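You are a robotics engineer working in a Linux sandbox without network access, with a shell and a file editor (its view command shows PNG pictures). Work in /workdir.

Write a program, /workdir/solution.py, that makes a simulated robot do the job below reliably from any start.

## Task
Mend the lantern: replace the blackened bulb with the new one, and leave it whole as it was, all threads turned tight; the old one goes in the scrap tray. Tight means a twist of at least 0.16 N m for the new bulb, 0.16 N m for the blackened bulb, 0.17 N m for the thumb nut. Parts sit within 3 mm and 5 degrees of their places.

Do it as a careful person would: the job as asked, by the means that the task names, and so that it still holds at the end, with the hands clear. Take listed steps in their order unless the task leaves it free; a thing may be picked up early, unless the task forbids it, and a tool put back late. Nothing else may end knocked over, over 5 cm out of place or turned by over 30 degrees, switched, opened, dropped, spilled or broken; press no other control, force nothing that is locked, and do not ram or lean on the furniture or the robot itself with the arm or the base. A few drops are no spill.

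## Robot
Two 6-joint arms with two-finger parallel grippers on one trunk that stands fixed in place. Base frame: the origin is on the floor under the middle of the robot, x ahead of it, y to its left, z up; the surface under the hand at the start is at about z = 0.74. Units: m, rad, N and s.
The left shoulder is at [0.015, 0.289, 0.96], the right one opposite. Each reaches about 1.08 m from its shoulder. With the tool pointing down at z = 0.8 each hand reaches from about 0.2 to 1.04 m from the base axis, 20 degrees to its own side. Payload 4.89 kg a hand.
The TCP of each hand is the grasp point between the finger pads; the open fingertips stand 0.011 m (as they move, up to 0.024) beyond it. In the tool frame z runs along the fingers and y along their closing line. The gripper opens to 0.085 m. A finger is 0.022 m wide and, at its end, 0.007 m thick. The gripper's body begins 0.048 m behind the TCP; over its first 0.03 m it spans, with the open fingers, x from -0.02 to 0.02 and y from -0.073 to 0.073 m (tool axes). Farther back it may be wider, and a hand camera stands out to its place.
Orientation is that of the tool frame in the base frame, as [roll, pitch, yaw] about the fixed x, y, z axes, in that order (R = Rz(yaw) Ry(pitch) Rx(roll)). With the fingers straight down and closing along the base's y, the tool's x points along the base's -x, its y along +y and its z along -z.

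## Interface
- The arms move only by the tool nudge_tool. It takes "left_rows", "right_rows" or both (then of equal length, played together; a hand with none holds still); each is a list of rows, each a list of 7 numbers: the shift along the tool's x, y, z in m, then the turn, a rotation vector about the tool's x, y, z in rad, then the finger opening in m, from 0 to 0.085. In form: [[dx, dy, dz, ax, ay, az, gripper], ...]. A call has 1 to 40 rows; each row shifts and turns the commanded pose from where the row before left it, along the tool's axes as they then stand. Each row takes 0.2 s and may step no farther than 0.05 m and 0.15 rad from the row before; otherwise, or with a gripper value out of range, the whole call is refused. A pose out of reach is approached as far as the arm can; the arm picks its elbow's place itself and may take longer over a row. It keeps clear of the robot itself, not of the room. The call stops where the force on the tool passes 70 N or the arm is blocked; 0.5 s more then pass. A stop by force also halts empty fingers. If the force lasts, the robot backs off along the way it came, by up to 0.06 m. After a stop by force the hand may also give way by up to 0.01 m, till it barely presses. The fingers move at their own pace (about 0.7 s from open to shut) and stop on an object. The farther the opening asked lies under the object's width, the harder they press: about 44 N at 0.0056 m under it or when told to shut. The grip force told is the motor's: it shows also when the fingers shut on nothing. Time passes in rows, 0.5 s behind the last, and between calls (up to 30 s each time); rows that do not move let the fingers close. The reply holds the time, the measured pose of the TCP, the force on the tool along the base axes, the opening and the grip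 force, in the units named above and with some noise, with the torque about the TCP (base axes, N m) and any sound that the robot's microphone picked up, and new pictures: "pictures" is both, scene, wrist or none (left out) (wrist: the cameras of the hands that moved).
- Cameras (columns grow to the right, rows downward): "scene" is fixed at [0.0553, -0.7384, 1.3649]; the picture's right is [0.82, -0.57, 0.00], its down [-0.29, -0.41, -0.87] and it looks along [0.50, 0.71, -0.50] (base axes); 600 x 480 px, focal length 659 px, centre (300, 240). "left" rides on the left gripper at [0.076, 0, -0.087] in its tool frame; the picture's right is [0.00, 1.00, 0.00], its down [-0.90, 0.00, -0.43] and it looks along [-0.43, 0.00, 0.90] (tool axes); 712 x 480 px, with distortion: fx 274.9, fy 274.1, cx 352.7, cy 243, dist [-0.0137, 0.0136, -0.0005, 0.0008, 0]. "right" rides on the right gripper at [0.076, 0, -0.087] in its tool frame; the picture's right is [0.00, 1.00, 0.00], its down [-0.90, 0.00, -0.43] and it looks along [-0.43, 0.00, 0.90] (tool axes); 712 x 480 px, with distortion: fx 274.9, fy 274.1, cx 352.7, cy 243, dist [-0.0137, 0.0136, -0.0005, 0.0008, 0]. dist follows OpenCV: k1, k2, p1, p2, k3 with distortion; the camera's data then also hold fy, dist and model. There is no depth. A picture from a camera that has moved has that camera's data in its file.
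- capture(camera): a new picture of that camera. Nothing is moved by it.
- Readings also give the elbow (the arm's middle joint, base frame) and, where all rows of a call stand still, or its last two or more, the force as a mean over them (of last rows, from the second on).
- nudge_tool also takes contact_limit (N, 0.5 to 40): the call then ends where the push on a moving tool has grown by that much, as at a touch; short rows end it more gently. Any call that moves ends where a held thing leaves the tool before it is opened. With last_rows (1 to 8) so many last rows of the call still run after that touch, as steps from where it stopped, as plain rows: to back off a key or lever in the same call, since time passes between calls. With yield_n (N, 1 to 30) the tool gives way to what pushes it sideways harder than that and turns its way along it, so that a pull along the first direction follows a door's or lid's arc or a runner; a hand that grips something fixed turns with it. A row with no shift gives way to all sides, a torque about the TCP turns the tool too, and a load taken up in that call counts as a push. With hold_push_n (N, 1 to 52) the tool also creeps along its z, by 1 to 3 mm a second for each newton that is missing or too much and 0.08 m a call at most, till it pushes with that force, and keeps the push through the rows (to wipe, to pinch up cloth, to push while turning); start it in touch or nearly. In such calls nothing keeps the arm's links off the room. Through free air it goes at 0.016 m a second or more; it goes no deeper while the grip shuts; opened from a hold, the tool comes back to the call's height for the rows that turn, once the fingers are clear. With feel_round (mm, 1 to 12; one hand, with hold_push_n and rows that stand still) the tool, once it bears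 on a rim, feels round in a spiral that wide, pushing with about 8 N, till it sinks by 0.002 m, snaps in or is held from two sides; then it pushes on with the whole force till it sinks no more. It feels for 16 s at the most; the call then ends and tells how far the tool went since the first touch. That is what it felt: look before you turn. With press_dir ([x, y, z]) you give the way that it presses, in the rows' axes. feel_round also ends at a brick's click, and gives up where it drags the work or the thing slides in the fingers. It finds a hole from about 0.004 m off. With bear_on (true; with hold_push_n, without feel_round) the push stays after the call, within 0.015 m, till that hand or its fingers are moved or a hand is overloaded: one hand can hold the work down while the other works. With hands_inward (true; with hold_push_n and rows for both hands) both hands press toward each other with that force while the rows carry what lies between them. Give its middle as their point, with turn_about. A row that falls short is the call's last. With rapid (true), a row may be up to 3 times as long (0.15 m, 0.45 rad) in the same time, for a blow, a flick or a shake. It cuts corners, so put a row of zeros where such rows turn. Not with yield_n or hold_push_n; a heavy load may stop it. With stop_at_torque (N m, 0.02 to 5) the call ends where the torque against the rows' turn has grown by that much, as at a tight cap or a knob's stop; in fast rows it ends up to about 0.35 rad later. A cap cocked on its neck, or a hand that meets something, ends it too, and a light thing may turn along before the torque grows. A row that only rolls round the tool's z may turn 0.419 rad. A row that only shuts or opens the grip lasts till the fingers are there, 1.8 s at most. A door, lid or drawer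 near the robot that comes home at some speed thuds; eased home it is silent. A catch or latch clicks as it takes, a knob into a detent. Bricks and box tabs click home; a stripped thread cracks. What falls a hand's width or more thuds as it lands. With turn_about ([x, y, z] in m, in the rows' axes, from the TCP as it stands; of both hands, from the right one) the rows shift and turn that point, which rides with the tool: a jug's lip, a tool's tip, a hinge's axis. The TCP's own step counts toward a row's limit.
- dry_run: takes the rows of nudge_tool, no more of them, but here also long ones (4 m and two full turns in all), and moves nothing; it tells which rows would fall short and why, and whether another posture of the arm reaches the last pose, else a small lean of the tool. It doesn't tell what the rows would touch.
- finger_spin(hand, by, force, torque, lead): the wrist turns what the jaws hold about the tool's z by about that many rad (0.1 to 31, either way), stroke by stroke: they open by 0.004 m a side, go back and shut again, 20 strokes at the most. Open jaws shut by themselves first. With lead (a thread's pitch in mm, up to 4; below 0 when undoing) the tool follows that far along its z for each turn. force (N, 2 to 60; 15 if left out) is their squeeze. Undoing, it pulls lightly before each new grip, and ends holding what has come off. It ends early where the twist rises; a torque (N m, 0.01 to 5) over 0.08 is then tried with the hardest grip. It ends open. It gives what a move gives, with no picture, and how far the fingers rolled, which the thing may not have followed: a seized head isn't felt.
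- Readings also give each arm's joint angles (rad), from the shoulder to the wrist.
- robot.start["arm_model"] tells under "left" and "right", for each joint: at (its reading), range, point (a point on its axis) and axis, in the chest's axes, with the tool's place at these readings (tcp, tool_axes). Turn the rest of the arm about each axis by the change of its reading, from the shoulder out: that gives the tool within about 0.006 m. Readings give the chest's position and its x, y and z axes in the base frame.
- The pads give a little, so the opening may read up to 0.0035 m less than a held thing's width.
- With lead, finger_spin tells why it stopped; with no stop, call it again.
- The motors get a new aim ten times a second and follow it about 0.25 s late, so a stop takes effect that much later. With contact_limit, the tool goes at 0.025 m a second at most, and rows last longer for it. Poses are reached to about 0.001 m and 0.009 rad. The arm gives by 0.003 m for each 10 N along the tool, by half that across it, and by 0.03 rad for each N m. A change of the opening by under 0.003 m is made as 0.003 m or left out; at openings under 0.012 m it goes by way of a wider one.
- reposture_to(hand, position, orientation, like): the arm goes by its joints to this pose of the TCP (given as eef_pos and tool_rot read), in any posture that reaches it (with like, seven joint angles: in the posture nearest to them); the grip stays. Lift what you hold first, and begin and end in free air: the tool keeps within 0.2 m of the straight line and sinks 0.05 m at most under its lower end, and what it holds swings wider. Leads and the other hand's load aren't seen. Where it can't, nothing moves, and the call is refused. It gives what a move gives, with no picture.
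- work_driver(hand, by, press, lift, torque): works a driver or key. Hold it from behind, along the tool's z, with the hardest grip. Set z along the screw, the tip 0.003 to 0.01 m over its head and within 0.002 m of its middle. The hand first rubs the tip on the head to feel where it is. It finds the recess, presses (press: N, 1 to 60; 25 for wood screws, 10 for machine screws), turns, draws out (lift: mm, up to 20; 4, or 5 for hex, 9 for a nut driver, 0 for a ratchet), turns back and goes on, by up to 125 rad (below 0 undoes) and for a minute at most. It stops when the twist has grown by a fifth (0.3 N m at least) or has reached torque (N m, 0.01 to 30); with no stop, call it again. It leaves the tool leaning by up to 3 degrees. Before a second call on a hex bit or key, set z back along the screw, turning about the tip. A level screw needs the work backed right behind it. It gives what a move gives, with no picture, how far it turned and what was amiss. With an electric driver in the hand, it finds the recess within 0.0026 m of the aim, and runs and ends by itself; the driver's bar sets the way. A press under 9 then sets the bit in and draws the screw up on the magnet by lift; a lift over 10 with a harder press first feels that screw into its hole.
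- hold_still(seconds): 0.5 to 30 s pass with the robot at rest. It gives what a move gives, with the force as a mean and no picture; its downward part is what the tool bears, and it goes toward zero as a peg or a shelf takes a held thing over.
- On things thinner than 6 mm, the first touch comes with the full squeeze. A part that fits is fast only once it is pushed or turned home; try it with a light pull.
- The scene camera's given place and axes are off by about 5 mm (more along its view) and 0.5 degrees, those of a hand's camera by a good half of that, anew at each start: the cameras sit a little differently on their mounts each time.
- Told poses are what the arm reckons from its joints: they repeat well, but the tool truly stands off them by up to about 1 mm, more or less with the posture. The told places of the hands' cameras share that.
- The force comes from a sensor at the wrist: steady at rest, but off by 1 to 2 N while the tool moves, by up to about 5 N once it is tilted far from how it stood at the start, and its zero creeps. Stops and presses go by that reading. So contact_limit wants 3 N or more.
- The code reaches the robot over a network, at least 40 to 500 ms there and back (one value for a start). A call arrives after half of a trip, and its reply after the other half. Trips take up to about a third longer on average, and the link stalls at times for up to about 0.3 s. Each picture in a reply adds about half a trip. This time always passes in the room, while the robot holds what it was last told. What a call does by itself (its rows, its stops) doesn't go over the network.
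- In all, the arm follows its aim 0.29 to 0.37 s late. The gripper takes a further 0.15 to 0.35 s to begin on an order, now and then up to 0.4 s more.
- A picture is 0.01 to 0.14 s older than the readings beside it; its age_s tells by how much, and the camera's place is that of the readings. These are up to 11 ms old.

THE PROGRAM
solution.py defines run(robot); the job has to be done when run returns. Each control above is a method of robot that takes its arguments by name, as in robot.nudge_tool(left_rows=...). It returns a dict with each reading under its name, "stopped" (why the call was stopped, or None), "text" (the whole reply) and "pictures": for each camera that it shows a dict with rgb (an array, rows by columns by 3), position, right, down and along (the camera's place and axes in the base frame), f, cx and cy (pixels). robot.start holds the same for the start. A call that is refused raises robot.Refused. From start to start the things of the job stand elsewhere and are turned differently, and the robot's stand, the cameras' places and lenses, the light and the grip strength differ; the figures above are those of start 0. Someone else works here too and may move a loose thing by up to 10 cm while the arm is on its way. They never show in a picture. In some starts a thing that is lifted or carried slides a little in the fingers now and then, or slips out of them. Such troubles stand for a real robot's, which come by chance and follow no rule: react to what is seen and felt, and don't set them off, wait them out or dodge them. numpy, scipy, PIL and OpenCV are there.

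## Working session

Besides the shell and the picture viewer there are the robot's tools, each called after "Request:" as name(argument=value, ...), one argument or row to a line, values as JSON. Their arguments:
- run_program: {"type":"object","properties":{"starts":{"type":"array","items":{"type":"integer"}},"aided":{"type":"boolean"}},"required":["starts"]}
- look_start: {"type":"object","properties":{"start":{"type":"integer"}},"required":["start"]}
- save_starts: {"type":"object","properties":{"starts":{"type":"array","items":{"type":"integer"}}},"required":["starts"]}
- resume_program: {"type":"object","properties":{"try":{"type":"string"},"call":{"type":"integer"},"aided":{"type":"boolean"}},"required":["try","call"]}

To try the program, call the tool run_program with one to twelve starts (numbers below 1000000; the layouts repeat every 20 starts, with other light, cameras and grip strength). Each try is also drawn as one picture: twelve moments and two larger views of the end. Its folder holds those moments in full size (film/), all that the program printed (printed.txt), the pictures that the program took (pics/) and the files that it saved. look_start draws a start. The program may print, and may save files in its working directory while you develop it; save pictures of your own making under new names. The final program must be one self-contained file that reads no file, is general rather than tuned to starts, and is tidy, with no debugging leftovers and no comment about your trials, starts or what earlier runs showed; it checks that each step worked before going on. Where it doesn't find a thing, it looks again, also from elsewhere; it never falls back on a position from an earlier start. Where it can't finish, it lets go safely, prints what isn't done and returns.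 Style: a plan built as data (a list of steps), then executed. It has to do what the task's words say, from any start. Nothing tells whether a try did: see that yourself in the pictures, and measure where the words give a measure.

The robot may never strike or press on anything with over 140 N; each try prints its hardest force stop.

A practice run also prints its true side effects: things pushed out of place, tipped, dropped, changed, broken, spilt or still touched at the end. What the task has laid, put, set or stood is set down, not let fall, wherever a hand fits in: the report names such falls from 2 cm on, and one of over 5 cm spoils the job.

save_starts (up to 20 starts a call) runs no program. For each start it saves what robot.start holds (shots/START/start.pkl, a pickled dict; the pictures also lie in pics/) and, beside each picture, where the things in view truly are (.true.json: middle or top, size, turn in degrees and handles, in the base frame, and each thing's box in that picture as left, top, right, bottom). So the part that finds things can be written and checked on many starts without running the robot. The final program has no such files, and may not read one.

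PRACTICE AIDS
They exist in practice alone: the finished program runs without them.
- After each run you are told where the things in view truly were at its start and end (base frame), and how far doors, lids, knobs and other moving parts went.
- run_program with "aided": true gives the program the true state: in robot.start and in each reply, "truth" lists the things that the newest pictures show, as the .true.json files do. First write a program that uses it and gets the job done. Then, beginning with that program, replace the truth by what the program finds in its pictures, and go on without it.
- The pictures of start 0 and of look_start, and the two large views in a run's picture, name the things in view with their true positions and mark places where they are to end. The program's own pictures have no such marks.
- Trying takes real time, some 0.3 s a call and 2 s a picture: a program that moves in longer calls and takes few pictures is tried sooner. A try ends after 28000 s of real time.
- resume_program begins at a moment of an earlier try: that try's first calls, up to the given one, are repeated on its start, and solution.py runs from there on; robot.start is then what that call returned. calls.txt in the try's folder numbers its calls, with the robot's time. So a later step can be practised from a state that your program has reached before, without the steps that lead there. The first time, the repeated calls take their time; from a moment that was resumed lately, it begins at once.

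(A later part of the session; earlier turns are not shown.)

Request:
run_program(
  starts=[1,2,3,4,5,7,8,12,14,15,17,18],
  aided=true,
)

```text
start 1: the program ran to its end; ended at 47 s after 23 calls; force stops 0; side effects: none; picture: runs/005_start1/film.png
truly, at the start (base frame, m): caged glass middle [0.713, 0.14, 0.824], turned -90.0 degrees; new bulb middle [0.608, 0.275, 0.781], turned -81.0 degrees; thumb nut middle [0.713, 0.202, 0.782], turned -90.0 degrees; thumb nut middle [0.713, 0.078, 0.782], turned -90.0 degrees; blackened bulb middle [0.713, 0.14, 0.807], turned -90.0 degrees; scrap tray top [0.678, -0.03, 0.744], turned 90.0 degrees; scrap tray middle [0.678, -0.03, 0.757], turned -90.0 degrees; green bus bar middle [0.738, -0.155, 0.747], turned 0.0 degrees; brown mailer right inner wall middle [0.643, 0.467, 0.741], turned to 0.0 degrees (shut 90.0, open 0.0); brown mailer right wall top middle [0.643, 0.504, 0.741], turned to 0.0 degrees (shut 90.0, open 0.0); brown bus bar middle [0.738, -0.195, 0.747], turned 0.0 degrees; socket lid middle [0.822, 0.445, 0.794], turned to -0.0 degrees (shut 0.0, open 115.0); brown mailer right outer wall middle [0.643, 0.542, 0.741], turned to -0.0 degrees (shut 90.0, open 0.0); strip gland middle [0.678, -0.287, 0.752], turned -180.0 degrees; blue bus bar middle [0.738, -0.235, 0.747], turned 0.0 degrees; brown mailer right front ear middle [0.556, 0.556, 0.741], turned to -0.0 degrees (shut 90.0, open 0.0)
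truly, at the end (base frame, m): caged glass middle [0.713, 0.14, 0.824], turned -90.0 degrees; new bulb middle [0.608, 0.275, 0.781], turned -80.0 degrees; thumb nut middle [0.713, 0.202, 0.782], turned -90.0 degrees; thumb nut middle [0.713, 0.078, 0.782], turned -90.0 degrees; blackened bulb middle [0.713, 0.14, 0.807], turned -90.0 degrees; scrap tray top [0.678, -0.03, 0.744], turned 90.0 degrees; bulb holder middle [0.613, 0.246, 0.75], turned -81.0 degrees; brown mailer right inner wall middle [0.643, 0.467, 0.741], turned to 0.0 degrees (shut 90.0, open 0.0); brown mailer right wall top middle [0.643, 0.504, 0.741], turned to 0.0 degrees (shut 90.0, open 0.0); socket lid middle [0.822, 0.445, 0.794], turned to -0.0 degrees (shut 0.0, open 115.0); green sample socket middle [0.818, 0.445, 0.768], turned -90.0 degrees; brown mailer right outer wall middle [0.643, 0.542, 0.741], turned to -0.0 degrees (shut 90.0, open 0.0); brown mailer right front ear middle [0.556, 0.556, 0.741], turned to -0.0 degrees (shut 90.0, open 0.0); brown mailer right back ear middle [0.73, 0.556, 0.741], turned to 0.0 degrees (shut 90.0, open 0.0); scrap tray middle [0.678, -0.03, 0.757], turned -90.0 degrees; brown mailer right lid wing middle [0.818, 0.562, 0.741], turned to 0.0 degrees (shut 90.0, open 0.0)
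truly, parts that move: brown mailer right inner wall turns from 90 (shut) to 0 (open) degrees: 0 at the start, 0 to 0 on the way, 0 at the end; brown mailer right wall top turns from 90 (shut) to 0 (open) degrees: 0 at the start, 0 to 0 on the way, 0 at the end; socket lid turns from 0 (shut) to 115 (open) degrees: -0 at the start, -0 to -0 on the way, -0 at the end; brown mailer right outer wall turns from 90 (shut) to 0 (open) degrees: -0 at the start, -0 to -0 on the way, -0 at the end; brown mailer right front ear turns from 90 (shut) to 0 (open) degrees: -0 at the start, -0 to -0 on the way, -0 at the end; brown mailer right back ear turns from 90 (shut) to 0 (open) degrees: 0 at the start, 0 to 0 on the way, 0 at the end; brown mailer right lid wing turns from 90 (shut) to 0 (open) degrees: 0 at the start, 0 to 0 on the way, 0 at the end
survey 5.5 [0.613, 0.1399, 1.0797] 0.0853 [-0.7, -0.3, 0.0] ([0.608, 0.275, 0.781], -81.0, 0) ([0.678, -0.03, 0.757], -90.0, 0) None
top 7.4 [0.7728, 0.14, 0.96] 0.0853 [0.4, -0.8, 0.0] ([0.608, 0.275, 0.781], -81.0, 0) ([0.678, -0.03, 0.757], -90.0, 0) None
topL 10.7 [0.713, 0.1697, 0.9305] 0.0853 [-0.1, -0.4, -0.6] ([0.608, 0.275, 0.781], -81.0, 0) ([0.678, -0.03, 0.757], -90.0, 0) None
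nutL 12.2 [0.7124, 0.2035, 0.8395] 0.0853 [0.0, -1.4, -0.1] ([0.608, 0.275, 0.781], -81.0, 0) ([0.678, -0.03, 0.757], -90.0, 0) None
mid 16.9 [0.7137, 0.1398, 0.9302] 0.0853 [0.1, -0.9, 0.5] ([0.608, 0.275, 0.781], -81.0, 0) ([0.678, -0.03, 0.757], -90.0, 0) None
topR 20.2 [0.7127, 0.0783, 0.9303] 0.0853 [-0.6, -1.2, 0.2] ([0.608, 0.275, 0.781], -81.0, 0) ([0.678, -0.03, 0.757], -90.0, 0) None
nutR 21.8 [0.7132, 0.0774, 0.8394] 0.0853 [0.8, -1.0, -0.3] ([0.608, 0.275, 0.781], -81.0, 0) ([0.678, -0.03, 0.757], -90.0, 0) None
front 26.5 [0.6135, 0.1403, 0.95] 0.0853 [0.5, -1.5, -0.2] ([0.608, 0.275, 0.781], -81.0, 0) ([0.678, -0.03, 0.757], -90.0, 0) None
bulb 28.2 [0.6077, 0.2746, 0.8695] 0.0853 [-0.2, -0.6, -0.7] ([0.608, 0.275, 0.781], -81.0, 0) ([0.678, -0.03, 0.757], -90.0, 0) None
bulbopen 31.1 [0.6079, 0.2755, 0.8025] 0.0704 [0.4, -0.4, -0.3] ([0.608, 0.275, 0.781], -81.0, 0) ([0.678, -0.03, 0.757], -90.0, 0) None
bulbgrip 33.2 [0.6079, 0.2755, 0.8028] 0.0439 [-0.1, -0.3, -0.7] ([0.608, 0.276, 0.781], -81.0, 0) ([0.678, -0.03, 0.757], -90.0, 0) None
lift 34.3 [0.6081, 0.2746, 0.8398] 0.0439 [0.4, -1.0, -0.3] ([0.608, 0.275, 0.818], -80.0, 0) ([0.678, -0.03, 0.757], -90.0, 0) None
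carry 35.8 [0.6077, 0.3751, 0.8403] 0.0439 [-0.4, -1.2, -0.8] ([0.608, 0.375, 0.818], -80.0, 0) None None
carry 37.3 [0.6085, 0.2752, 0.8594] 0.0439 [0.1, -0.4, 0.0] ([0.608, 0.275, 0.837], -80.0, 0) ([0.678, -0.03, 0.757], -90.0, 0) None
carry 38.8 [0.6083, 0.3752, 0.8398] 0.0439 [-0.2, -0.8, -0.6] ([0.608, 0.375, 0.818], -80.0, 0) None None
carry 40.2 [0.6081, 0.2744, 0.8603] 0.0439 [0.1, -0.1, -1.1] ([0.608, 0.275, 0.838], -80.0, 0) ([0.678, -0.03, 0.757], -90.0, 0) None
down 43.6 [0.6079, 0.275, 0.8027] 0.0439 [0.5, -0.6, -0.1] ([0.608, 0.275, 0.781], -80.0, 0) ([0.678, -0.03, 0.757], -90.0, 0) stopped in row 3 (left hand): the force on the tool changed by as much as was asked; the commanded pose now lies on the row's line, as far along as the tool got
end 46.5 [0.6075, 0.2751, 0.9004] 0.0704 [0.3, -0.3, -0.9] ([0.608, 0.275, 0.781], -80.0, 0) ([0.678, -0.03, 0.757], -90.0, 0) None

start 2: the program ran to its end; ended at 49 s after 23 calls; force stops 0; side effects: none; picture: runs/005_start2/film.png
truly, at the start (base frame, m): caged glass middle [0.663, 0.04, 0.824], turned -90.0 degrees; new bulb middle [0.567, 0.17, 0.781], turned -95.0 degrees; thumb nut middle [0.663, 0.102, 0.782], turned -90.0 degrees; thumb nut middle [0.663, -0.022, 0.782], turned -90.0 degrees; blackened bulb middle [0.663, 0.04, 0.807], turned -90.0 degrees; scrap tray top [0.648, -0.106, 0.744], turned 84.0 degrees; socket lid middle [0.772, 0.345, 0.794], turned to -0.0 degrees (shut 0.0, open 115.0); brown mailer right inner wall middle [0.593, 0.367, 0.741], turned to 0.0 degrees (shut 90.0, open 0.0); brown mailer right wall top middle [0.593, 0.404, 0.741], turned to 0.0 degrees (shut 90.0, open 0.0); green sample socket middle [0.768, 0.345, 0.768], turned -90.0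 degrees; green bus bar middle [0.688, -0.255, 0.747], turned 0.0 degrees; brown mailer right outer wall middle [0.593, 0.442, 0.741], turned to -0.0 degrees (shut 90.0, open 0.0); brown bus bar middle [0.688, -0.295, 0.747], turned 0.0 degrees; scrap tray middle [0.648, -0.106, 0.757], turned -96.0 degrees; brown mailer right back ear middle [0.68, 0.456, 0.741], turned to 0.0 degrees (shut 90.0, open 0.0); blue bus bar middle [0.688, -0.335, 0.747], turned 0.0 degrees
truly, at the end (base frame, m): caged glass middle [0.663, 0.04, 0.824], turned -90.0 degrees; new bulb middle [0.568, 0.17, 0.781], turned -95.0 degrees; thumb nut middle [0.663, 0.102, 0.782], turned -90.0 degrees; thumb nut middle [0.663, -0.022, 0.782], turned -90.0 degrees; blackened bulb middle [0.663, 0.04, 0.807], turned -90.0 degrees; scrap tray top [0.648, -0.106, 0.744], turned 84.0 degrees; bulb holder middle [0.565, 0.14, 0.75], turned -95.0 degrees; brown mailer right inner wall middle [0.593, 0.367, 0.741], turned to 0.0 degrees (shut 90.0, open 0.0); brown mailer right wall top middle [0.593, 0.404, 0.741], turned to 0.0 degrees (shut 90.0, open 0.0); green sample socket middle [0.768, 0.345, 0.768], turned -90.0 degrees; brown mailer right outer wall middle [0.593, 0.442, 0.741], turned to -0.0 degrees (shut 90.0, open 0.0); scrap tray middle [0.648, -0.106, 0.757], turned -96.0 degrees; brown mailer right front ear middle [0.506, 0.456, 0.741], turned to -0.0 degrees (shut 90.0, open 0.0); brown mailer right back ear middle [0.68, 0.456, 0.741], turned to 0.0 degrees (shut 90.0, open 0.0); brown mailer right lid wing middle [0.768, 0.462, 0.741], turned to 0.0 degrees (shut 90.0, open 0.0); lantern leaflet middle [0.937, 0.02, 0.873], turned -87.0 degrees
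truly, parts that move: socket lid turns from 0 (shut) to 115 (open) degrees: -0 at the start, -0 to -0 on the way, -0 at the end; brown mailer right inner wall turns from 90 (shut) to 0 (open) degrees: 0 at the start, 0 to 0 on the way, 0 at the end; brown mailer right wall top turns from 90 (shut) to 0 (open) degrees: 0 at the start, 0 to 0 on the way, 0 at the end; brown mailer right outer wall turns from 90 (shut) to 0 (open) degrees: -0 at the start, -0 to -0 on the way, -0 at the end; brown mailer right back ear turns from 90 (shut) to 0 (open) degrees: 0 at the start, 0 to 0 on the way, 0 at the end; brown mailer right front ear turns from 90 (shut) to 0 (open) degrees: -0 at the start, -0 to -0 on the way, -0 at the end; brown mailer right lid wing turns from 90 (shut) to 0 (open) degrees: 0 at the start, 0 to 0 on the way, 0 at the end
survey 5.3 [0.5625, 0.0404, 1.0798] 0.0851 [0.0, 0.3, 0.0] ([0.567, 0.17, 0.781], -95.0, 0) ([0.648, -0.106, 0.757], -96.0, 0) None
top 7.5 [0.7223, 0.0395, 0.9599] 0.0851 [-0.3, -0.1, 0.0] ([0.567, 0.17, 0.781], -95.0, 0) ([0.648, -0.106, 0.757], -96.0, 0) None
topL 10.9 [0.6638, 0.0705, 0.9297] 0.0851 [0.0, -0.5, 0.4] ([0.567, 0.17, 0.781], -95.0, 0) ([0.648, -0.106, 0.757], -96.0, 0) None
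nutL 12.5 [0.6626, 0.102, 0.8398] 0.0851 [-0.7, -0.3, 0.0] ([0.567, 0.17, 0.781], -95.0, 0) ([0.648, -0.106, 0.757], -96.0, 0) None
mid 17.6 [0.6626, 0.0403, 0.9312] 0.0851 [0.1, 0.1, 0.0] ([0.567, 0.17, 0.781], -95.0, 0) ([0.648, -0.106, 0.757], -96.0, 0) None
topR 21.0 [0.6625, -0.0222, 0.9299] 0.0851 [-0.1, 0.7, 0.2] ([0.567, 0.17, 0.781], -95.0, 0) ([0.648, -0.106, 0.757], -96.0, 0) None
nutR 22.6 [0.6628, -0.0223, 0.8395] 0.0851 [0.0, 0.0, 0.2] ([0.567, 0.17, 0.781], -95.0, 0) ([0.648, -0.106, 0.757], -96.0, 0) None
front 27.6 [0.5638, 0.0404, 0.9502] 0.0851 [0.6, -0.5, 0.0] ([0.567, 0.17, 0.781], -95.0, 0) ([0.648, -0.106, 0.757], -96.0, 0) None
bulb 29.4 [0.5672, 0.1704, 0.8698] 0.0851 [0.0, -0.3, -0.1] ([0.567, 0.17, 0.781], -95.0, 0) ([0.648, -0.106, 0.757], -96.0, 0) None
bulbopen 32.6 [0.5669, 0.17, 0.8029] 0.0704 [0.2, -0.2, 0.3] ([0.567, 0.17, 0.781], -95.0, 0) ([0.648, -0.106, 0.757], -96.0, 0) None
bulbgrip 34.9 [0.5669, 0.1701, 0.8032] 0.0444 [0.3, -0.4, 0.2] ([0.567, 0.169, 0.781], -95.0, 0) ([0.648, -0.106, 0.757], -96.0, 0) None
lift 36.1 [0.5665, 0.1699, 0.8403] 0.0444 [0.0, 0.1, -0.3] ([0.567, 0.169, 0.818], -95.0, 1) ([0.648, -0.106, 0.757], -96.0, 0) None
carry 37.7 [0.567, 0.2705, 0.8395] 0.0444 [0.3, -0.1, -0.3] ([0.568, 0.27, 0.817], -95.0, 0) None None
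carry 39.3 [0.5665, 0.1697, 0.8601] 0.0444 [-0.2, 0.2, -0.3] ([0.567, 0.169, 0.838], -95.0, 0) ([0.648, -0.106, 0.757], -96.0, 0) None
carry 40.9 [0.5674, 0.2699, 0.84] 0.0444 [0.0, -0.5, -0.1] ([0.568, 0.27, 0.817], -95.0, 0) None None
carry 42.5 [0.5672, 0.1698, 0.86] 0.0444 [-0.4, -0.2, -0.3] ([0.568, 0.169, 0.838], -95.0, 0) ([0.648, -0.106, 0.757], -96.0, 0) None
down 45.8 [0.5677, 0.1704, 0.8035] 0.0444 [0.3, -0.3, 1.1] ([0.568, 0.17, 0.781], -95.0, 0) ([0.648, -0.106, 0.757], -96.0, 0) stopped in row 3 (left hand): the force on the tool changed by as much as was asked; the commanded pose now lies on the row's line, as far along as the tool got
end 48.8 [0.5669, 0.1702, 0.9] 0.0699 [0.2, -0.4, -0.1] ([0.568, 0.17, 0.781], -95.0, 0) ([0.648, -0.106, 0.757], -96.0, 0) None

start 3: the program ran to its end; ended at 47 s after 23 calls; force stops 0; side effects: none; picture: runs/005_start3/film.png
truly, at the start (base frame, m): caged glass middle [0.613, -0.06, 0.824], turned -90.0 degrees; new bulb middle [0.479, 0.027, 0.781], turned -80.0 degrees; thumb nut middle [0.613, 0.002, 0.782], turned -90.0 degrees; thumb nut middle [0.613, -0.122, 0.782], turned -90.0 degrees; blackened bulb middle [0.613, -0.06, 0.807], turned -90.0 degrees; scrap tray top [0.578, -0.23, 0.744], turned 90.0 degrees; brown mailer right inner wall middle [0.543, 0.267, 0.741], turned to 0.0 degrees (shut 90.0, open 0.0); socket lid middle [0.722, 0.245, 0.794], turned to -0.0 degrees (shut 0.0, open 115.0); bulb holder middle [0.484, -0.002, 0.75], turned -80.0 degrees; scrap tray middle [0.578, -0.23, 0.757], turned -90.0 degrees; brown mailer right wall top middle [0.543, 0.304, 0.741], turned to 0.0 degrees (shut 90.0, open 0.0); green sample socket middle [0.718, 0.245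, 0.768], turned -90.0 degrees; green bus bar middle [0.638, -0.355, 0.747], turned 0.0 degrees; brown mailer right outer wall middle [0.543, 0.342, 0.741], turned to -0.0 degrees (shut 90.0, open 0.0); brown bus bar middle [0.638, -0.395, 0.747], turned 0.0 degrees; blue bus bar middle [0.638, -0.435, 0.747], turned 0.0 degrees
truly, at the end (base frame, m): caged glass middle [0.613, -0.06, 0.824], turned -90.0 degrees; new bulb middle [0.478, 0.027, 0.781], turned -77.0 degrees; thumb nut middle [0.613, 0.002, 0.782], turned -90.0 degrees; thumb nut middle [0.613, -0.122, 0.782], turned -90.0 degrees; blackened bulb middle [0.613, -0.06, 0.807], turned -90.0 degrees; scrap tray top [0.578, -0.23, 0.744], turned 90.0 degrees; bulb holder middle [0.484, -0.002, 0.75], turned -80.0 degrees; brown mailer right inner wall middle [0.543, 0.267, 0.741], turned to 0.0 degrees (shut 90.0, open 0.0); scrap tray middle [0.578, -0.23, 0.757], turned -90.0 degrees; brown mailer right wall top middle [0.543, 0.304, 0.741], turned to 0.0 degrees (shut 90.0, open 0.0); socket lid middle [0.722, 0.245, 0.794], turned to -0.0 degrees (shut 0.0, open 115.0); green sample socket middle [0.718, 0.245, 0.768], turned -90.0 degrees; brown mailer right outer wall middle [0.543, 0.342, 0.741], turned to -0.0 degrees (shut 90.0, open 0.0); brown mailer front wall middle [0.455, 0.47, 0.741], turned to 0.0 degrees (shut 90.0, open 0.0); brown mailer right front ear middle [0.456, 0.356, 0.741], turned to -0.0 degrees (shut 90.0, open 0.0); brown mailer left front ear middle [0.456, 0.584, 0.741], turned to -0.0 degrees (shut 90.0, open 0.0)
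truly, parts that move: brown mailer right inner wall turns from 90 (shut) to 0 (open) degrees: 0 at the start, 0 to 0 on the way, 0 at the end; socket lid turns from 0 (shut) to 115 (open) degrees: -0 at the start, -0 to -0 on the way, -0 at the end; brown mailer right wall top turns from 90 (shut) to 0 (open) degrees: 0 at the start, 0 to 0 on the way, 0 at the end; brown mailer right outer wall turns from 90 (shut) to 0 (open) degrees: -0 at the start, -0 to -0 on the way, -0 at the end; brown mailer front wall turns from 90 (shut) to 0 (open) degrees: 0 at the start, 0 to 0 on the way, 0 at the end; brown mailer left front ear turns from 90 (shut) to 0 (open) degrees: -0 at the start, -0 to -0 on the way, -0 at the end; brown mailer right front ear turns from 90 (shut) to 0 (open) degrees: -0 at the start, -0 to -0 on the way, -0 at the end; brown mailer left outer wall turns from 90 (shut) to 0 (open) degrees: -0 at the start, -0 to -0 on the way, -0 at the end
survey 5.0 [0.5126, -0.0593, 1.0797] 0.0853 [0.9, 0.0, 0.3] ([0.479, 0.027, 0.781], -80.0, 0) ([0.578, -0.23, 0.757], -90.0, 0) None
top 7.2 [0.6732, -0.0605, 0.9602] 0.0853 [0.8, 0.8, -0.4] ([0.479, 0.027, 0.781], -80.0, 0) ([0.578, -0.23, 0.757], -90.0, 0) None
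topL 10.6 [0.6133, -0.0297, 0.9306] 0.0853 [0.0, -0.3, -0.2] ([0.479, 0.027, 0.781], -80.0, 0) ([0.578, -0.23, 0.757], -90.0, 0) None
nutL 12.1 [0.6132, 0.0021, 0.8401] 0.0853 [0.7, 0.1, 0.0] ([0.479, 0.027, 0.781], -80.0, 0) ([0.578, -0.23, 0.757], -90.0, 0) None
mid 17.0 [0.613, -0.0594, 0.9295] 0.0853 [0.0, 0.3, -0.3] ([0.479, 0.027, 0.781], -80.0, 0) ([0.578, -0.23, 0.757], -90.0, 0) None
topR 20.4 [0.6129, -0.1225, 0.9296] 0.0853 [0.5, 0.7, -0.1] ([0.479, 0.027, 0.781], -80.0, 0) ([0.578, -0.23, 0.757], -90.0, 0) None
nutR 22.0 [0.613, -0.1218, 0.8401] 0.0853 [-0.1, 0.0, -0.5] ([0.479, 0.027, 0.781], -80.0, 0) ([0.578, -0.23, 0.757], -90.0, 0) None
front 26.8 [0.5133, -0.059, 0.9498] 0.0853 [0.6, -0.1, 0.0] ([0.479, 0.027, 0.781], -80.0, 0) ([0.578, -0.23, 0.757], -90.0, 0) None
bulb 28.6 [0.4788, 0.0269, 0.8701] 0.0853 [0.6, -0.5, 0.4] ([0.479, 0.027, 0.781], -80.0, 0) ([0.578, -0.23, 0.757], -90.0, 0) None
bulbopen 31.1 [0.4796, 0.0265, 0.8034] 0.0698 [1.6, -0.2, -0.3] ([0.479, 0.027, 0.781], -80.0, 0) ([0.578, -0.23, 0.757], -90.0, 0) None
bulbgrip 33.3 [0.4795, 0.0266, 0.8036] 0.0439 [1.5, 0.0, -0.2] ([0.479, 0.027, 0.781], -79.0, 0) ([0.578, -0.23, 0.757], -90.0, 0) None
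lift 34.5 [0.4788, 0.0273, 0.8402] 0.0439 [1.2, 0.1, -0.2] ([0.478, 0.027, 0.818], -79.0, 1) ([0.578, -0.23, 0.757], -90.0, 0) None
carry 36.0 [0.4793, 0.1266, 0.8397] 0.0439 [0.2, 0.1, -0.3] ([0.479, 0.127, 0.817], -79.0, 0) None None
carry 37.6 [0.4788, 0.027, 0.8602] 0.0436 [0.3, 0.5, -0.6] ([0.478, 0.027, 0.838], -77.0, 0) ([0.578, -0.23, 0.757], -90.0, 0) None
carry 39.2 [0.4795, 0.1267, 0.8391] 0.0436 [0.3, -0.1, -0.4] ([0.479, 0.127, 0.816], -77.0, 0) None None
carry 40.7 [0.4785, 0.0277, 0.861] 0.0436 [0.4, 0.6, -0.5] ([0.478, 0.028, 0.838], -77.0, 0) ([0.578, -0.23, 0.757], -90.0, 0) None
down 44.1 [0.4787, 0.0269, 0.8035] 0.0436 [1.5, 0.5, 1.6] ([0.478, 0.027, 0.781], -77.0, 0) ([0.578, -0.23, 0.757], -90.0, 0) stopped in row 3 (right hand): the force on the tool changed by as much as was asked; the commanded pose now lies on the row's line, as far along as the tool got
end 47.2 [0.479, 0.027, 0.9001] 0.0698 [0.0, 0.0, -0.2] ([0.478, 0.027, 0.781], -77.0, 0) ([0.578, -0.23, 0.757], -90.0, 0) None

start 4: the program ran to its end; ended at 53 s after 23 calls; force stops 0; side effects: none; picture: runs/005_start4/film.png
truly, at the start (base frame, m): caged glass middle [0.613, 0.04, 0.824], turned -90.0 degrees; new bulb middle [0.441, 0.047, 0.781], turned -103.0 degrees; thumb nut middle [0.613, 0.102, 0.782], turned -90.0 degrees; thumb nut middle [0.613, -0.022, 0.782], turned -90.0 degrees; blackened bulb middle [0.613, 0.04, 0.807], turned -90.0 degrees; scrap tray top [0.578, -0.13, 0.744], turned 90.0 degrees; socket lid middle [0.722, 0.345, 0.794], turned to -0.0 degrees (shut 0.0, open 115.0); green sample socket middle [0.718, 0.345, 0.768], turned -90.0 degrees; brown mailer right back ear middle [0.63, 0.456, 0.741], turned to 0.0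 degrees (shut 90.0, open 0.0); brown mailer right inner wall middle [0.543, 0.367, 0.741], turned to 0.0 degrees (shut 90.0, open 0.0); brown mailer right wall top middle [0.543, 0.404, 0.741], turned to 0.0 degrees (shut 90.0, open 0.0); brown bus bar middle [0.638, -0.295, 0.747], turned 0.0 degrees; blue bus bar middle [0.638, -0.335, 0.747], turned 0.0 degrees; green bus bar middle [0.638, -0.255, 0.747], turned 0.0 degrees; brown mailer right outer wall middle [0.543, 0.442, 0.741], turned to -0.0 degrees (shut 90.0, open 0.0); strip gland middle [0.578, -0.387, 0.752], turned -180.0 degrees
truly, at the end (base frame, m): caged glass middle [0.613, 0.04, 0.824], turned -90.0 degrees; new bulb middle [0.442, 0.047, 0.781], turned -104.0 degrees; thumb nut middle [0.613, 0.102, 0.782], turned -90.0 degrees; thumb nut middle [0.613, -0.022, 0.782], turned -90.0 degrees; blackened bulb middle [0.613, 0.04, 0.807], turned -90.0 degrees; scrap tray top [0.578, -0.13, 0.744], turned 90.0 degrees; bulb holder middle [0.434, 0.018, 0.75], turned -103.0 degrees; scrap tray middle [0.578, -0.13, 0.757], turned -90.0 degrees; lantern leaflet middle [0.779, 0.055, 0.873], turned -87.0 degrees; brown mailer right inner wall middle [0.543, 0.367, 0.741], turned to 0.0 degrees (shut 90.0, open 0.0); rocker switch middle [0.573, -0.52, 0.753], turned -90.0 degrees; terminal block middle [0.573, -0.465, 0.747], turned -90.0 degrees; green bus bar middle [0.638, -0.255, 0.747], turned 0.0 degrees; strip gland middle [0.578, -0.387, 0.752], turned -180.0 degrees; brown mailer right wall top middle [0.543, 0.404, 0.741], turned to 0.0 degrees (shut 90.0, open 0.0); socket lid middle [0.722, 0.345, 0.794], turned to -0.0 degrees (shut 0.0, open 115.0)
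truly, parts that move: socket lid turns from 0 (shut) to 115 (open) degrees: -0 at the start, -0 to -0 on the way, -0 at the end; brown mailer right back ear turns from 90 (shut) to 0 (open) degrees: 0 at the start, 0 to 0 on the way, 0 at the end; brown mailer right inner wall turns from 90 (shut) to 0 (open) degrees: 0 at the start, 0 to 0 on the way, 0 at the end; brown mailer right wall top turns from 90 (shut) to 0 (open) degrees: 0 at the start, 0 to 0 on the way, 0 at the end; brown mailer right outer wall turns from 90 (shut) to 0 (open) degrees: -0 at the start, -0 to -0 on the way, -0 at the end; brown mailer right lid wing turns from 90 (shut) to 0 (open) degrees: 0 at the start, 0 to 0 on the way, 0 at the end; brown mailer right front ear turns from 90 (shut) to 0 (open) degrees: -0 at the start, -0 to -0 on the way, -0 at the end; brown mailer back wall turns from 90 (shut) to 0 (open) degrees: -0 at the start, -0 to -0 on the way, -0 at the end
0.3] ([0.441, 0.047, 0.781], -103.0, 0) ([0.578, -0.13, 0.757], -90.0, 0) None
top 7.9 [0.6737, 0.0397, 0.9592] 0.0853 [-0.5, -0.3, 0.7] ([0.441, 0.047, 0.781], -103.0, 0) ([0.578, -0.13, 0.757], -90.0, 0) None
topL 11.5 [0.6121, 0.0699, 0.9315] 0.0853 [0.2, 0.0, 0.4] ([0.441, 0.047, 0.781], -103.0, 0) ([0.578, -0.13, 0.757], -90.0, 0) None
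nutL 13.5 [0.6138, 0.1025, 0.8393] 0.0853 [0.0, -0.3, 0.6] ([0.441, 0.047, 0.781], -103.0, 0) ([0.578, -0.13, 0.757], -90.0, 0) None
mid 18.8 [0.6133, 0.0402, 0.9297] 0.0853 [-0.2, 0.0, 0.6] ([0.441, 0.047, 0.781], -103.0, 0) ([0.578, -0.13, 0.757], -90.0, 0) None
topR 22.4 [0.6128, -0.0219, 0.9295] 0.0853 [0.0, 0.2, 0.6] ([0.441, 0.047, 0.781], -103.0, 0) ([0.578, -0.13, 0.757], -90.0, 0) None
nutR 24.2 [0.6137, -0.0219, 0.84] 0.0853 [-0.1, -0.1, 0.7] ([0.441, 0.047, 0.781], -103.0, 0) ([0.578, -0.13, 0.757], -90.0, 0) None
front 29.6 [0.5128, 0.0402, 0.95] 0.0853 [0.1, -0.1, 0.0] ([0.441, 0.047, 0.781], -103.0, 0) ([0.578, -0.13, 0.757], -90.0, 0) None
bulb 31.5 [0.4409, 0.0473, 0.8703] 0.0853 [0.1, 0.1, 0.5] ([0.441, 0.047, 0.781], -103.0, 0) ([0.578, -0.13, 0.757], -90.0, 0) None
bulbopen 34.4 [0.4413, 0.046, 0.8023] 0.0703 [0.2, -0.1, 0.7] ([0.441, 0.047, 0.781], -103.0, 0) ([0.578, -0.13, 0.757], -90.0, 0) None
bulbgrip 36.9 [0.4413, 0.046, 0.8025] 0.0437 [0.1, -0.2, 0.7] ([0.441, 0.046, 0.781], -104.0, 0) ([0.578, -0.13, 0.757], -90.0, 0) None
lift 38.3 [0.4406, 0.047, 0.8397] 0.0437 [-0.2, -0.4, -0.3] ([0.441, 0.047, 0.818], -104.0, 1) ([0.578, -0.13, 0.757], -90.0, 0) None
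carry 40.1 [0.4418, 0.1471, 0.8405] 0.0437 [0.2, -0.7, 0.1] ([0.442, 0.147, 0.819], -104.0, 0) ([0.578, -0.13, 0.757], -90.0, 0) None
carry 42.0 [0.4402, 0.0468, 0.8599] 0.0437 [-0.4, 0.4, 0.4] ([0.44, 0.047, 0.838], -104.0, 0) ([0.578, -0.13, 0.757], -90.0, 0) None
carry 43.8 [0.4412, 0.1469, 0.8405] 0.0433 [-0.1, -0.5, 0.2] ([0.441, 0.147, 0.819], -104.0, 1) ([0.578, -0.13, 0.757], -90.0, 0) None
carry 45.6 [0.441, 0.0471, 0.8599] 0.0433 [-0.1, 0.2, 0.1] ([0.441, 0.048, 0.838], -104.0, 1) ([0.578, -0.13, 0.757], -90.0, 0) None
down 49.2 [0.4413, 0.047, 0.8026] 0.0433 [-0.1, -0.1, 1.4] ([0.442, 0.047, 0.781], -104.0, 1) ([0.578, -0.13, 0.757], -90.0, 0) stopped in row 3 (left hand): the force on the tool changed by as much as was asked; the commanded pose now lies on the row's line, as far along as the tool got
end 52.5 [0.4412, 0.0471, 0.8997] 0.0699 [-0.3, 0.1, 0.1] ([0.442, 0.047, 0.781], -104.0, 0) ([0.578, -0.13, 0.757], -90.0, 0) None

start 5: the program ran to its end; ended at 58 s after 23 calls; force stops 0; side effects: none; picture: runs/005_start5/film.png
truly, at the start (base frame, m): caged glass middle [0.613, 0.09, 0.824], turned -90.0 degrees; new bulb middle [0.496, 0.166, 0.781], turned -125.0 degrees; thumb nut middle [0.613, 0.152, 0.782], turned -90.0 degrees; thumb nut middle [0.613, 0.028, 0.782], turned -90.0 degrees; blackened bulb middle [0.613, 0.09, 0.807], turned -90.0 degrees; scrap tray top [0.578, -0.08, 0.744], turned 90.0 degrees; socket lid middle [0.722, 0.395, 0.794], turned to -0.0 degrees (shut 0.0, open 115.0); green sample socket middle [0.718, 0.395, 0.768], turned -90.0 degrees; green bus bar middle [0.638, -0.205, 0.747], turned 0.0 degrees; scrap tray middle [0.578, -0.08, 0.757], turned -90.0 degrees; brown bus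 bar middle [0.638, -0.245, 0.747], turned 0.0 degrees; brown mailer right inner wall middle [0.543, 0.417, 0.741], turned to 0.0 degrees (shut 90.0, open 0.0); strip gland middle [0.578, -0.337, 0.752], turned -180.0 degrees; blue bus bar middle [0.638, -0.285, 0.747], turned 0.0 degrees; brown mailer right back ear middle [0.63, 0.506, 0.741], turned to 0.0 degrees (shut 90.0, open 0.0); brown mailer right lid wing middle [0.718, 0.512, 0.741], turned to 0.0 degrees (shut 90.0, open 0.0)
truly, at the end (base frame, m): caged glass middle [0.613, 0.09, 0.824], turned -90.0 degrees; new bulb middle [0.496, 0.166, 0.781], turned -125.0 degrees; thumb nut middle [0.613, 0.152, 0.782], turned -90.0 degrees; thumb nut middle [0.613, 0.028, 0.782], turned -90.0 degrees; blackened bulb middle [0.613, 0.09, 0.807], turned -90.0 degrees; scrap tray top [0.578, -0.08, 0.744], turned 90.0 degrees; bulb holder middle [0.479, 0.141, 0.75], turned -125.0 degrees; scrap tray middle [0.578, -0.08, 0.757], turned -90.0 degrees; brown mailer right inner wall middle [0.543, 0.417, 0.741], turned to 0.0 degrees (shut 90.0, open 0.0); lantern leaflet middle [0.808, 0.086, 0.873], turned -89.0 degrees; brown mailer right wall top middle [0.543, 0.454, 0.741], turned to 0.0 degrees (shut 90.0, open 0.0); socket lid middle [0.722, 0.395, 0.794], turned to -0.0 degrees (shut 0.0, open 115.0); green sample socket middle [0.718, 0.395, 0.768], turned -90.0 degrees; brown mailer right outer wall middle [0.543, 0.492, 0.741], turned to -0.0 degrees (shut 90.0, open 0.0); brown mailer right front ear middle [0.456, 0.506, 0.741], turned to -0.0 degrees (shut 90.0, open 0.0); rocker switch middle [0.573, -0.47, 0.753], turned -90.0 degrees
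truly, parts that move: socket lid turns from 0 (shut) to 115 (open) degrees: -0 at the start, -0 to -0 on the way, -0 at the end; brown mailer right inner wall turns from 90 (shut) to 0 (open) degrees: 0 at the start, 0 to 0 on the way, 0 at the end; brown mailer right back ear turns from 90 (shut) to 0 (open) degrees: 0 at the start, 0 to 0 on the way, 0 at the end; brown mailer right lid wing turns from 90 (shut) to 0 (open) degrees: 0 at the start, 0 to 0 on the way, 0 at the end; brown mailer right wall top turns from 90 (shut) to 0 (open) degrees: 0 at the start, 0 to 0 on the way, 0 at the end; brown mailer right outer wall turns from 90 (shut) to 0 (open) degrees: -0 at the start, -0 to -0 on the way, -0 at the end; brown mailer right front ear turns from 90 (shut) to 0 (open) degrees: -0 at the start, -0 to -0 on the way, -0 at the end
survey 5.6 [0.5129, 0.0905, 1.0801] 0.0853 [0.3, 0.3, -0.2] ([0.496, 0.166, 0.781], -125.0, 0) ([0.578, -0.08, 0.757], -90.0, 0) None
top 8.5 [0.6728, 0.0894, 0.9593] 0.0853 [-0.3, 0.1, 0.3] ([0.496, 0.166, 0.781], -125.0, 0) ([0.578, -0.08, 0.757], -90.0, 0) None
topL 12.4 [0.6128, 0.1203, 0.931] 0.0853 [0.7, 0.1, 0.3] ([0.496, 0.166, 0.781], -125.0, 0) ([0.578, -0.08, 0.757], -90.0, 0) None
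nutL 14.5 [0.6134, 0.1522, 0.8403] 0.0853 [-0.2, -0.2, 0.1] ([0.496, 0.166, 0.781], -125.0, 0) ([0.578, -0.08, 0.757], -90.0, 0) None
mid 20.3 [0.6124, 0.0899, 0.9291] 0.0853 [0.0, 0.3, 0.3] ([0.496, 0.166, 0.781], -125.0, 0) ([0.578, -0.08, 0.757], -90.0, 0) None
topR 24.2 [0.6126, 0.0282, 0.9307] 0.0853 [0.5, 0.7, 0.1] ([0.496, 0.166, 0.781], -125.0, 0) ([0.578, -0.08, 0.757], -90.0, 0) None
nutR 26.2 [0.6134, 0.0275, 0.8409] 0.0853 [-0.2, 0.0, 0.2] ([0.496, 0.166, 0.781], -125.0, 0) ([0.578, -0.08, 0.757], -90.0, 0) None
front 32.0 [0.5134, 0.0896, 0.9496] 0.0853 [0.6, -0.3, 0.0] ([0.496, 0.166, 0.781], -125.0, 0) ([0.578, -0.08, 0.757], -90.0, 0) None
bulb 34.3 [0.4953, 0.1666, 0.8708] 0.0853 [0.4, -0.2, 0.2] ([0.496, 0.166, 0.781], -125.0, 0) ([0.578, -0.08, 0.757], -90.0, 0) None
bulbopen 37.7 [0.4967, 0.1658, 0.8025] 0.0705 [0.1, 0.1, 0.8] ([0.496, 0.166, 0.781], -125.0, 0) ([0.578, -0.08, 0.757], -90.0, 0) None
bulbgrip 40.3 [0.4967, 0.1658, 0.8026] 0.0443 [0.0, 0.3, 0.9] ([0.496, 0.166, 0.781], -125.0, 0) ([0.578, -0.08, 0.757], -90.0, 0) None
lift 41.9 [0.4956, 0.166, 0.8402] 0.0443 [-0.3, -0.2, -0.5] ([0.495, 0.166, 0.818], -125.0, 0) ([0.578, -0.08, 0.757], -90.0, 0) None
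carry 44.0 [0.4962, 0.2662, 0.84] 0.0443 [-0.2, -0.6, -0.2] ([0.496, 0.266, 0.818], -125.0, 0) None None
carry 46.1 [0.4958, 0.1656, 0.8597] 0.0443 [0.1, 0.5, -0.1] ([0.496, 0.166, 0.838], -126.0, 0) ([0.578, -0.08, 0.757], -90.0, 0) None
carry 48.2 [0.4956, 0.2663, 0.8407] 0.0443 [0.8, 0.1, 0.2] ([0.495, 0.266, 0.819], -125.0, 0) None None
carry 50.3 [0.4959, 0.166, 0.8605] 0.0443 [-0.3, 0.4, -0.2] ([0.496, 0.166, 0.838], -125.0, 0) ([0.578, -0.08, 0.757], -90.0, 0) None
down 54.1 [0.4962, 0.166, 0.8029] 0.0443 [-0.2, 0.1, 1.3] ([0.496, 0.166, 0.781], -125.0, 0) ([0.578, -0.08, 0.757], -90.0, 0) stopped in row 3 (left hand): the force on the tool changed by as much as was asked; the commanded pose now lies on the row's line, as far along as the tool got
end 57.9 [0.4966, 0.1658, 0.8998] 0.0699 [0.0, -0.2, -0.7] ([0.496, 0.166, 0.781], -125.0, 0) ([0.578, -0.08, 0.757], -90.0, 0) None

start 7: the program ran to its end; ended at 51 s after 23 calls; force stops 0; side effects: none; picture: runs/005_start7/film.png
truly, at the start (base frame, m): caged glass middle [0.563, 0.09, 0.824], turned -90.0 degrees; new bulb middle [0.466, 0.097, 0.781], turned -102.0 degrees; thumb nut middle [0.563, 0.152, 0.782], turned -90.0 degrees; thumb nut middle [0.563, 0.028, 0.782], turned -90.0 degrees; blackened bulb middle [0.563, 0.09, 0.807], turned -90.0 degrees; scrap tray top [0.6, -0.062, 0.744], turned -80.0 degrees; socket lid middle [0.672, 0.395, 0.794], turned to -0.0 degrees (shut 0.0, open 115.0); brown mailer right inner wall middle [0.493, 0.417, 0.741], turned to 0.0 degrees (shut 90.0, open 0.0); scrap tray middle [0.6, -0.062, 0.757], turned 100.0 degrees; brown mailer right wall top middle [0.493, 0.454, 0.741], turned to 0.0 degrees (shut 90.0, open 0.0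); green sample socket middle [0.668, 0.395, 0.768], turned -90.0 degrees; green bus bar middle [0.588, -0.205, 0.747], turned 0.0 degrees; brown mailer right outer wall middle [0.493, 0.492, 0.741], turned to -0.0 degrees (shut 90.0, open 0.0); brown mailer right back ear middle [0.58, 0.506, 0.741], turned to 0.0 degrees (shut 90.0, open 0.0); brown bus bar middle [0.588, -0.245, 0.747], turned 0.0 degrees; brown mailer right front ear middle [0.406, 0.506, 0.741], turned to -0.0 degrees (shut 90.0, open 0.0)
truly, at the end (base frame, m): caged glass middle [0.563, 0.09, 0.824], turned -90.0 degrees; new bulb middle [0.466, 0.097, 0.781], turned -102.0 degrees; thumb nut middle [0.563, 0.152, 0.782], turned -90.0 degrees; thumb nut middle [0.563, 0.028, 0.782], turned -90.0 degrees; blackened bulb middle [0.563, 0.09, 0.807], turned -90.0 degrees; scrap tray top [0.6, -0.062, 0.744], turned -80.0 degrees; bulb holder middle [0.459, 0.068, 0.75], turned -102.0 degrees; scrap tray middle [0.6, -0.062, 0.757], turned 100.0 degrees; lantern leaflet middle [0.812, 0.121, 0.873], turned -93.0 degrees; brown mailer right inner wall middle [0.493, 0.417, 0.741], turned to 0.0 degrees (shut 90.0, open 0.0); green bus bar middle [0.588, -0.205, 0.747], turned 0.0 degrees; rocker switch middle [0.523, -0.47, 0.753], turned -90.0 degrees; terminal block middle [0.523, -0.415, 0.747], turned -90.0 degrees; socket lid middle [0.672, 0.395, 0.794], turned to -0.0 degrees (shut 0.0, open 115.0); green sample socket middle [0.668, 0.395, 0.768], turned -90.0 degrees; brown mailer right wall top middle [0.493, 0.454, 0.741], turned to 0.0 degrees (shut 90.0, open 0.0)
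truly, parts that move: socket lid turns from 0 (shut) to 115 (open) degrees: -0 at the start, -0 to -0 on the way, -0 at the end; brown mailer right inner wall turns from 90 (shut) to 0 (open) degrees: 0 at the start, 0 to 0 on the way, 0 at the end; brown mailer right wall top turns from 90 (shut) to 0 (open) degrees: 0 at the start, 0 to 0 on the way, 0 at the end; brown mailer right outer wall turns from 90 (shut) to 0 (open) degrees: -0 at the start, -0 to -0 on the way, -0 at the end; brown mailer right back ear turns from 90 (shut) to 0 (open) degrees: 0 at the start, 0 to 0 on the way, 0 at the end; brown mailer right front ear turns from 90 (shut) to 0 (open) degrees: -0 at the start, -0 to -0 on the way, -0 at the end; brown mailer right lid wing turns from 90 (shut) to 0 (open) degrees: 0 at the start, 0 to 0 on the way, 0 at the end
] 0.0853 [0.2, 0.3, 0.0] ([0.466, 0.097, 0.781], -102.0, 0) ([0.6, -0.062, 0.757], 100.0, 0) None
top 8.2 [0.6231, 0.0891, 0.9607] 0.0853 [-0.2, -0.5, 0.2] ([0.466, 0.097, 0.781], -102.0, 0) ([0.6, -0.062, 0.757], 100.0, 0) None
topL 11.6 [0.5633, 0.1203, 0.9293] 0.0853 [0.7, 0.2, 0.0] ([0.466, 0.097, 0.781], -102.0, 0) ([0.6, -0.062, 0.757], 100.0, 0) None
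nutL 13.3 [0.5629, 0.1522, 0.84] 0.0853 [0.1, -0.4, 0.2] ([0.466, 0.097, 0.781], -102.0, 0) ([0.6, -0.062, 0.757], 100.0, 0) None
mid 18.4 [0.5629, 0.0901, 0.9292] 0.0853 [0.5, -0.3, 0.4] ([0.466, 0.097, 0.781], -102.0, 0) ([0.6, -0.062, 0.757], 100.0, 0) None
topR 21.9 [0.563, 0.0276, 0.9307] 0.0853 [0.5, 0.1, -0.1] ([0.466, 0.097, 0.781], -102.0, 0) ([0.6, -0.062, 0.757], 100.0, 0) None
nutR 23.6 [0.5635, 0.0284, 0.84] 0.0853 [0.1, 0.1, 0.6] ([0.466, 0.097, 0.781], -102.0, 0) ([0.6, -0.062, 0.757], 100.0, 0) None
front 28.7 [0.4626, 0.0891, 0.9502] 0.0853 [0.4, -0.7, 0.2] ([0.466, 0.097, 0.781], -102.0, 0) ([0.6, -0.062, 0.757], 100.0, 0) None
bulb 30.4 [0.466, 0.0976, 0.8699] 0.0853 [0.0, -0.8, 0.7] ([0.466, 0.097, 0.781], -102.0, 0) ([0.6, -0.062, 0.757], 100.0, 0) None
bulbopen 33.1 [0.4662, 0.0972, 0.8027] 0.0705 [0.3, -0.2, -0.2] ([0.466, 0.097, 0.781], -102.0, 0) ([0.6, -0.062, 0.757], 100.0, 0) None
bulbgrip 35.3 [0.4662, 0.0972, 0.8029] 0.0435 [0.3, 0.1, -0.2] ([0.466, 0.097, 0.781], -103.0, 0) ([0.6, -0.062, 0.757], 100.0, 0) None
lift 36.5 [0.4653, 0.097, 0.8398] 0.0435 [0.8, -0.2, -0.7] ([0.465, 0.097, 0.818], -102.0, 0) ([0.6, -0.062, 0.757], 100.0, 0) None
carry 38.3 [0.4663, 0.1967, 0.8401] 0.0435 [0.4, -0.1, -0.1] ([0.466, 0.197, 0.818], -102.0, 0) ([0.6, -0.062, 0.757], 100.0, 0) None
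carry 40.0 [0.466, 0.0965, 0.8604] 0.0435 [0.1, 0.0, -0.2] ([0.466, 0.096, 0.838], -102.0, 0) ([0.6, -0.062, 0.757], 100.0, 0) None
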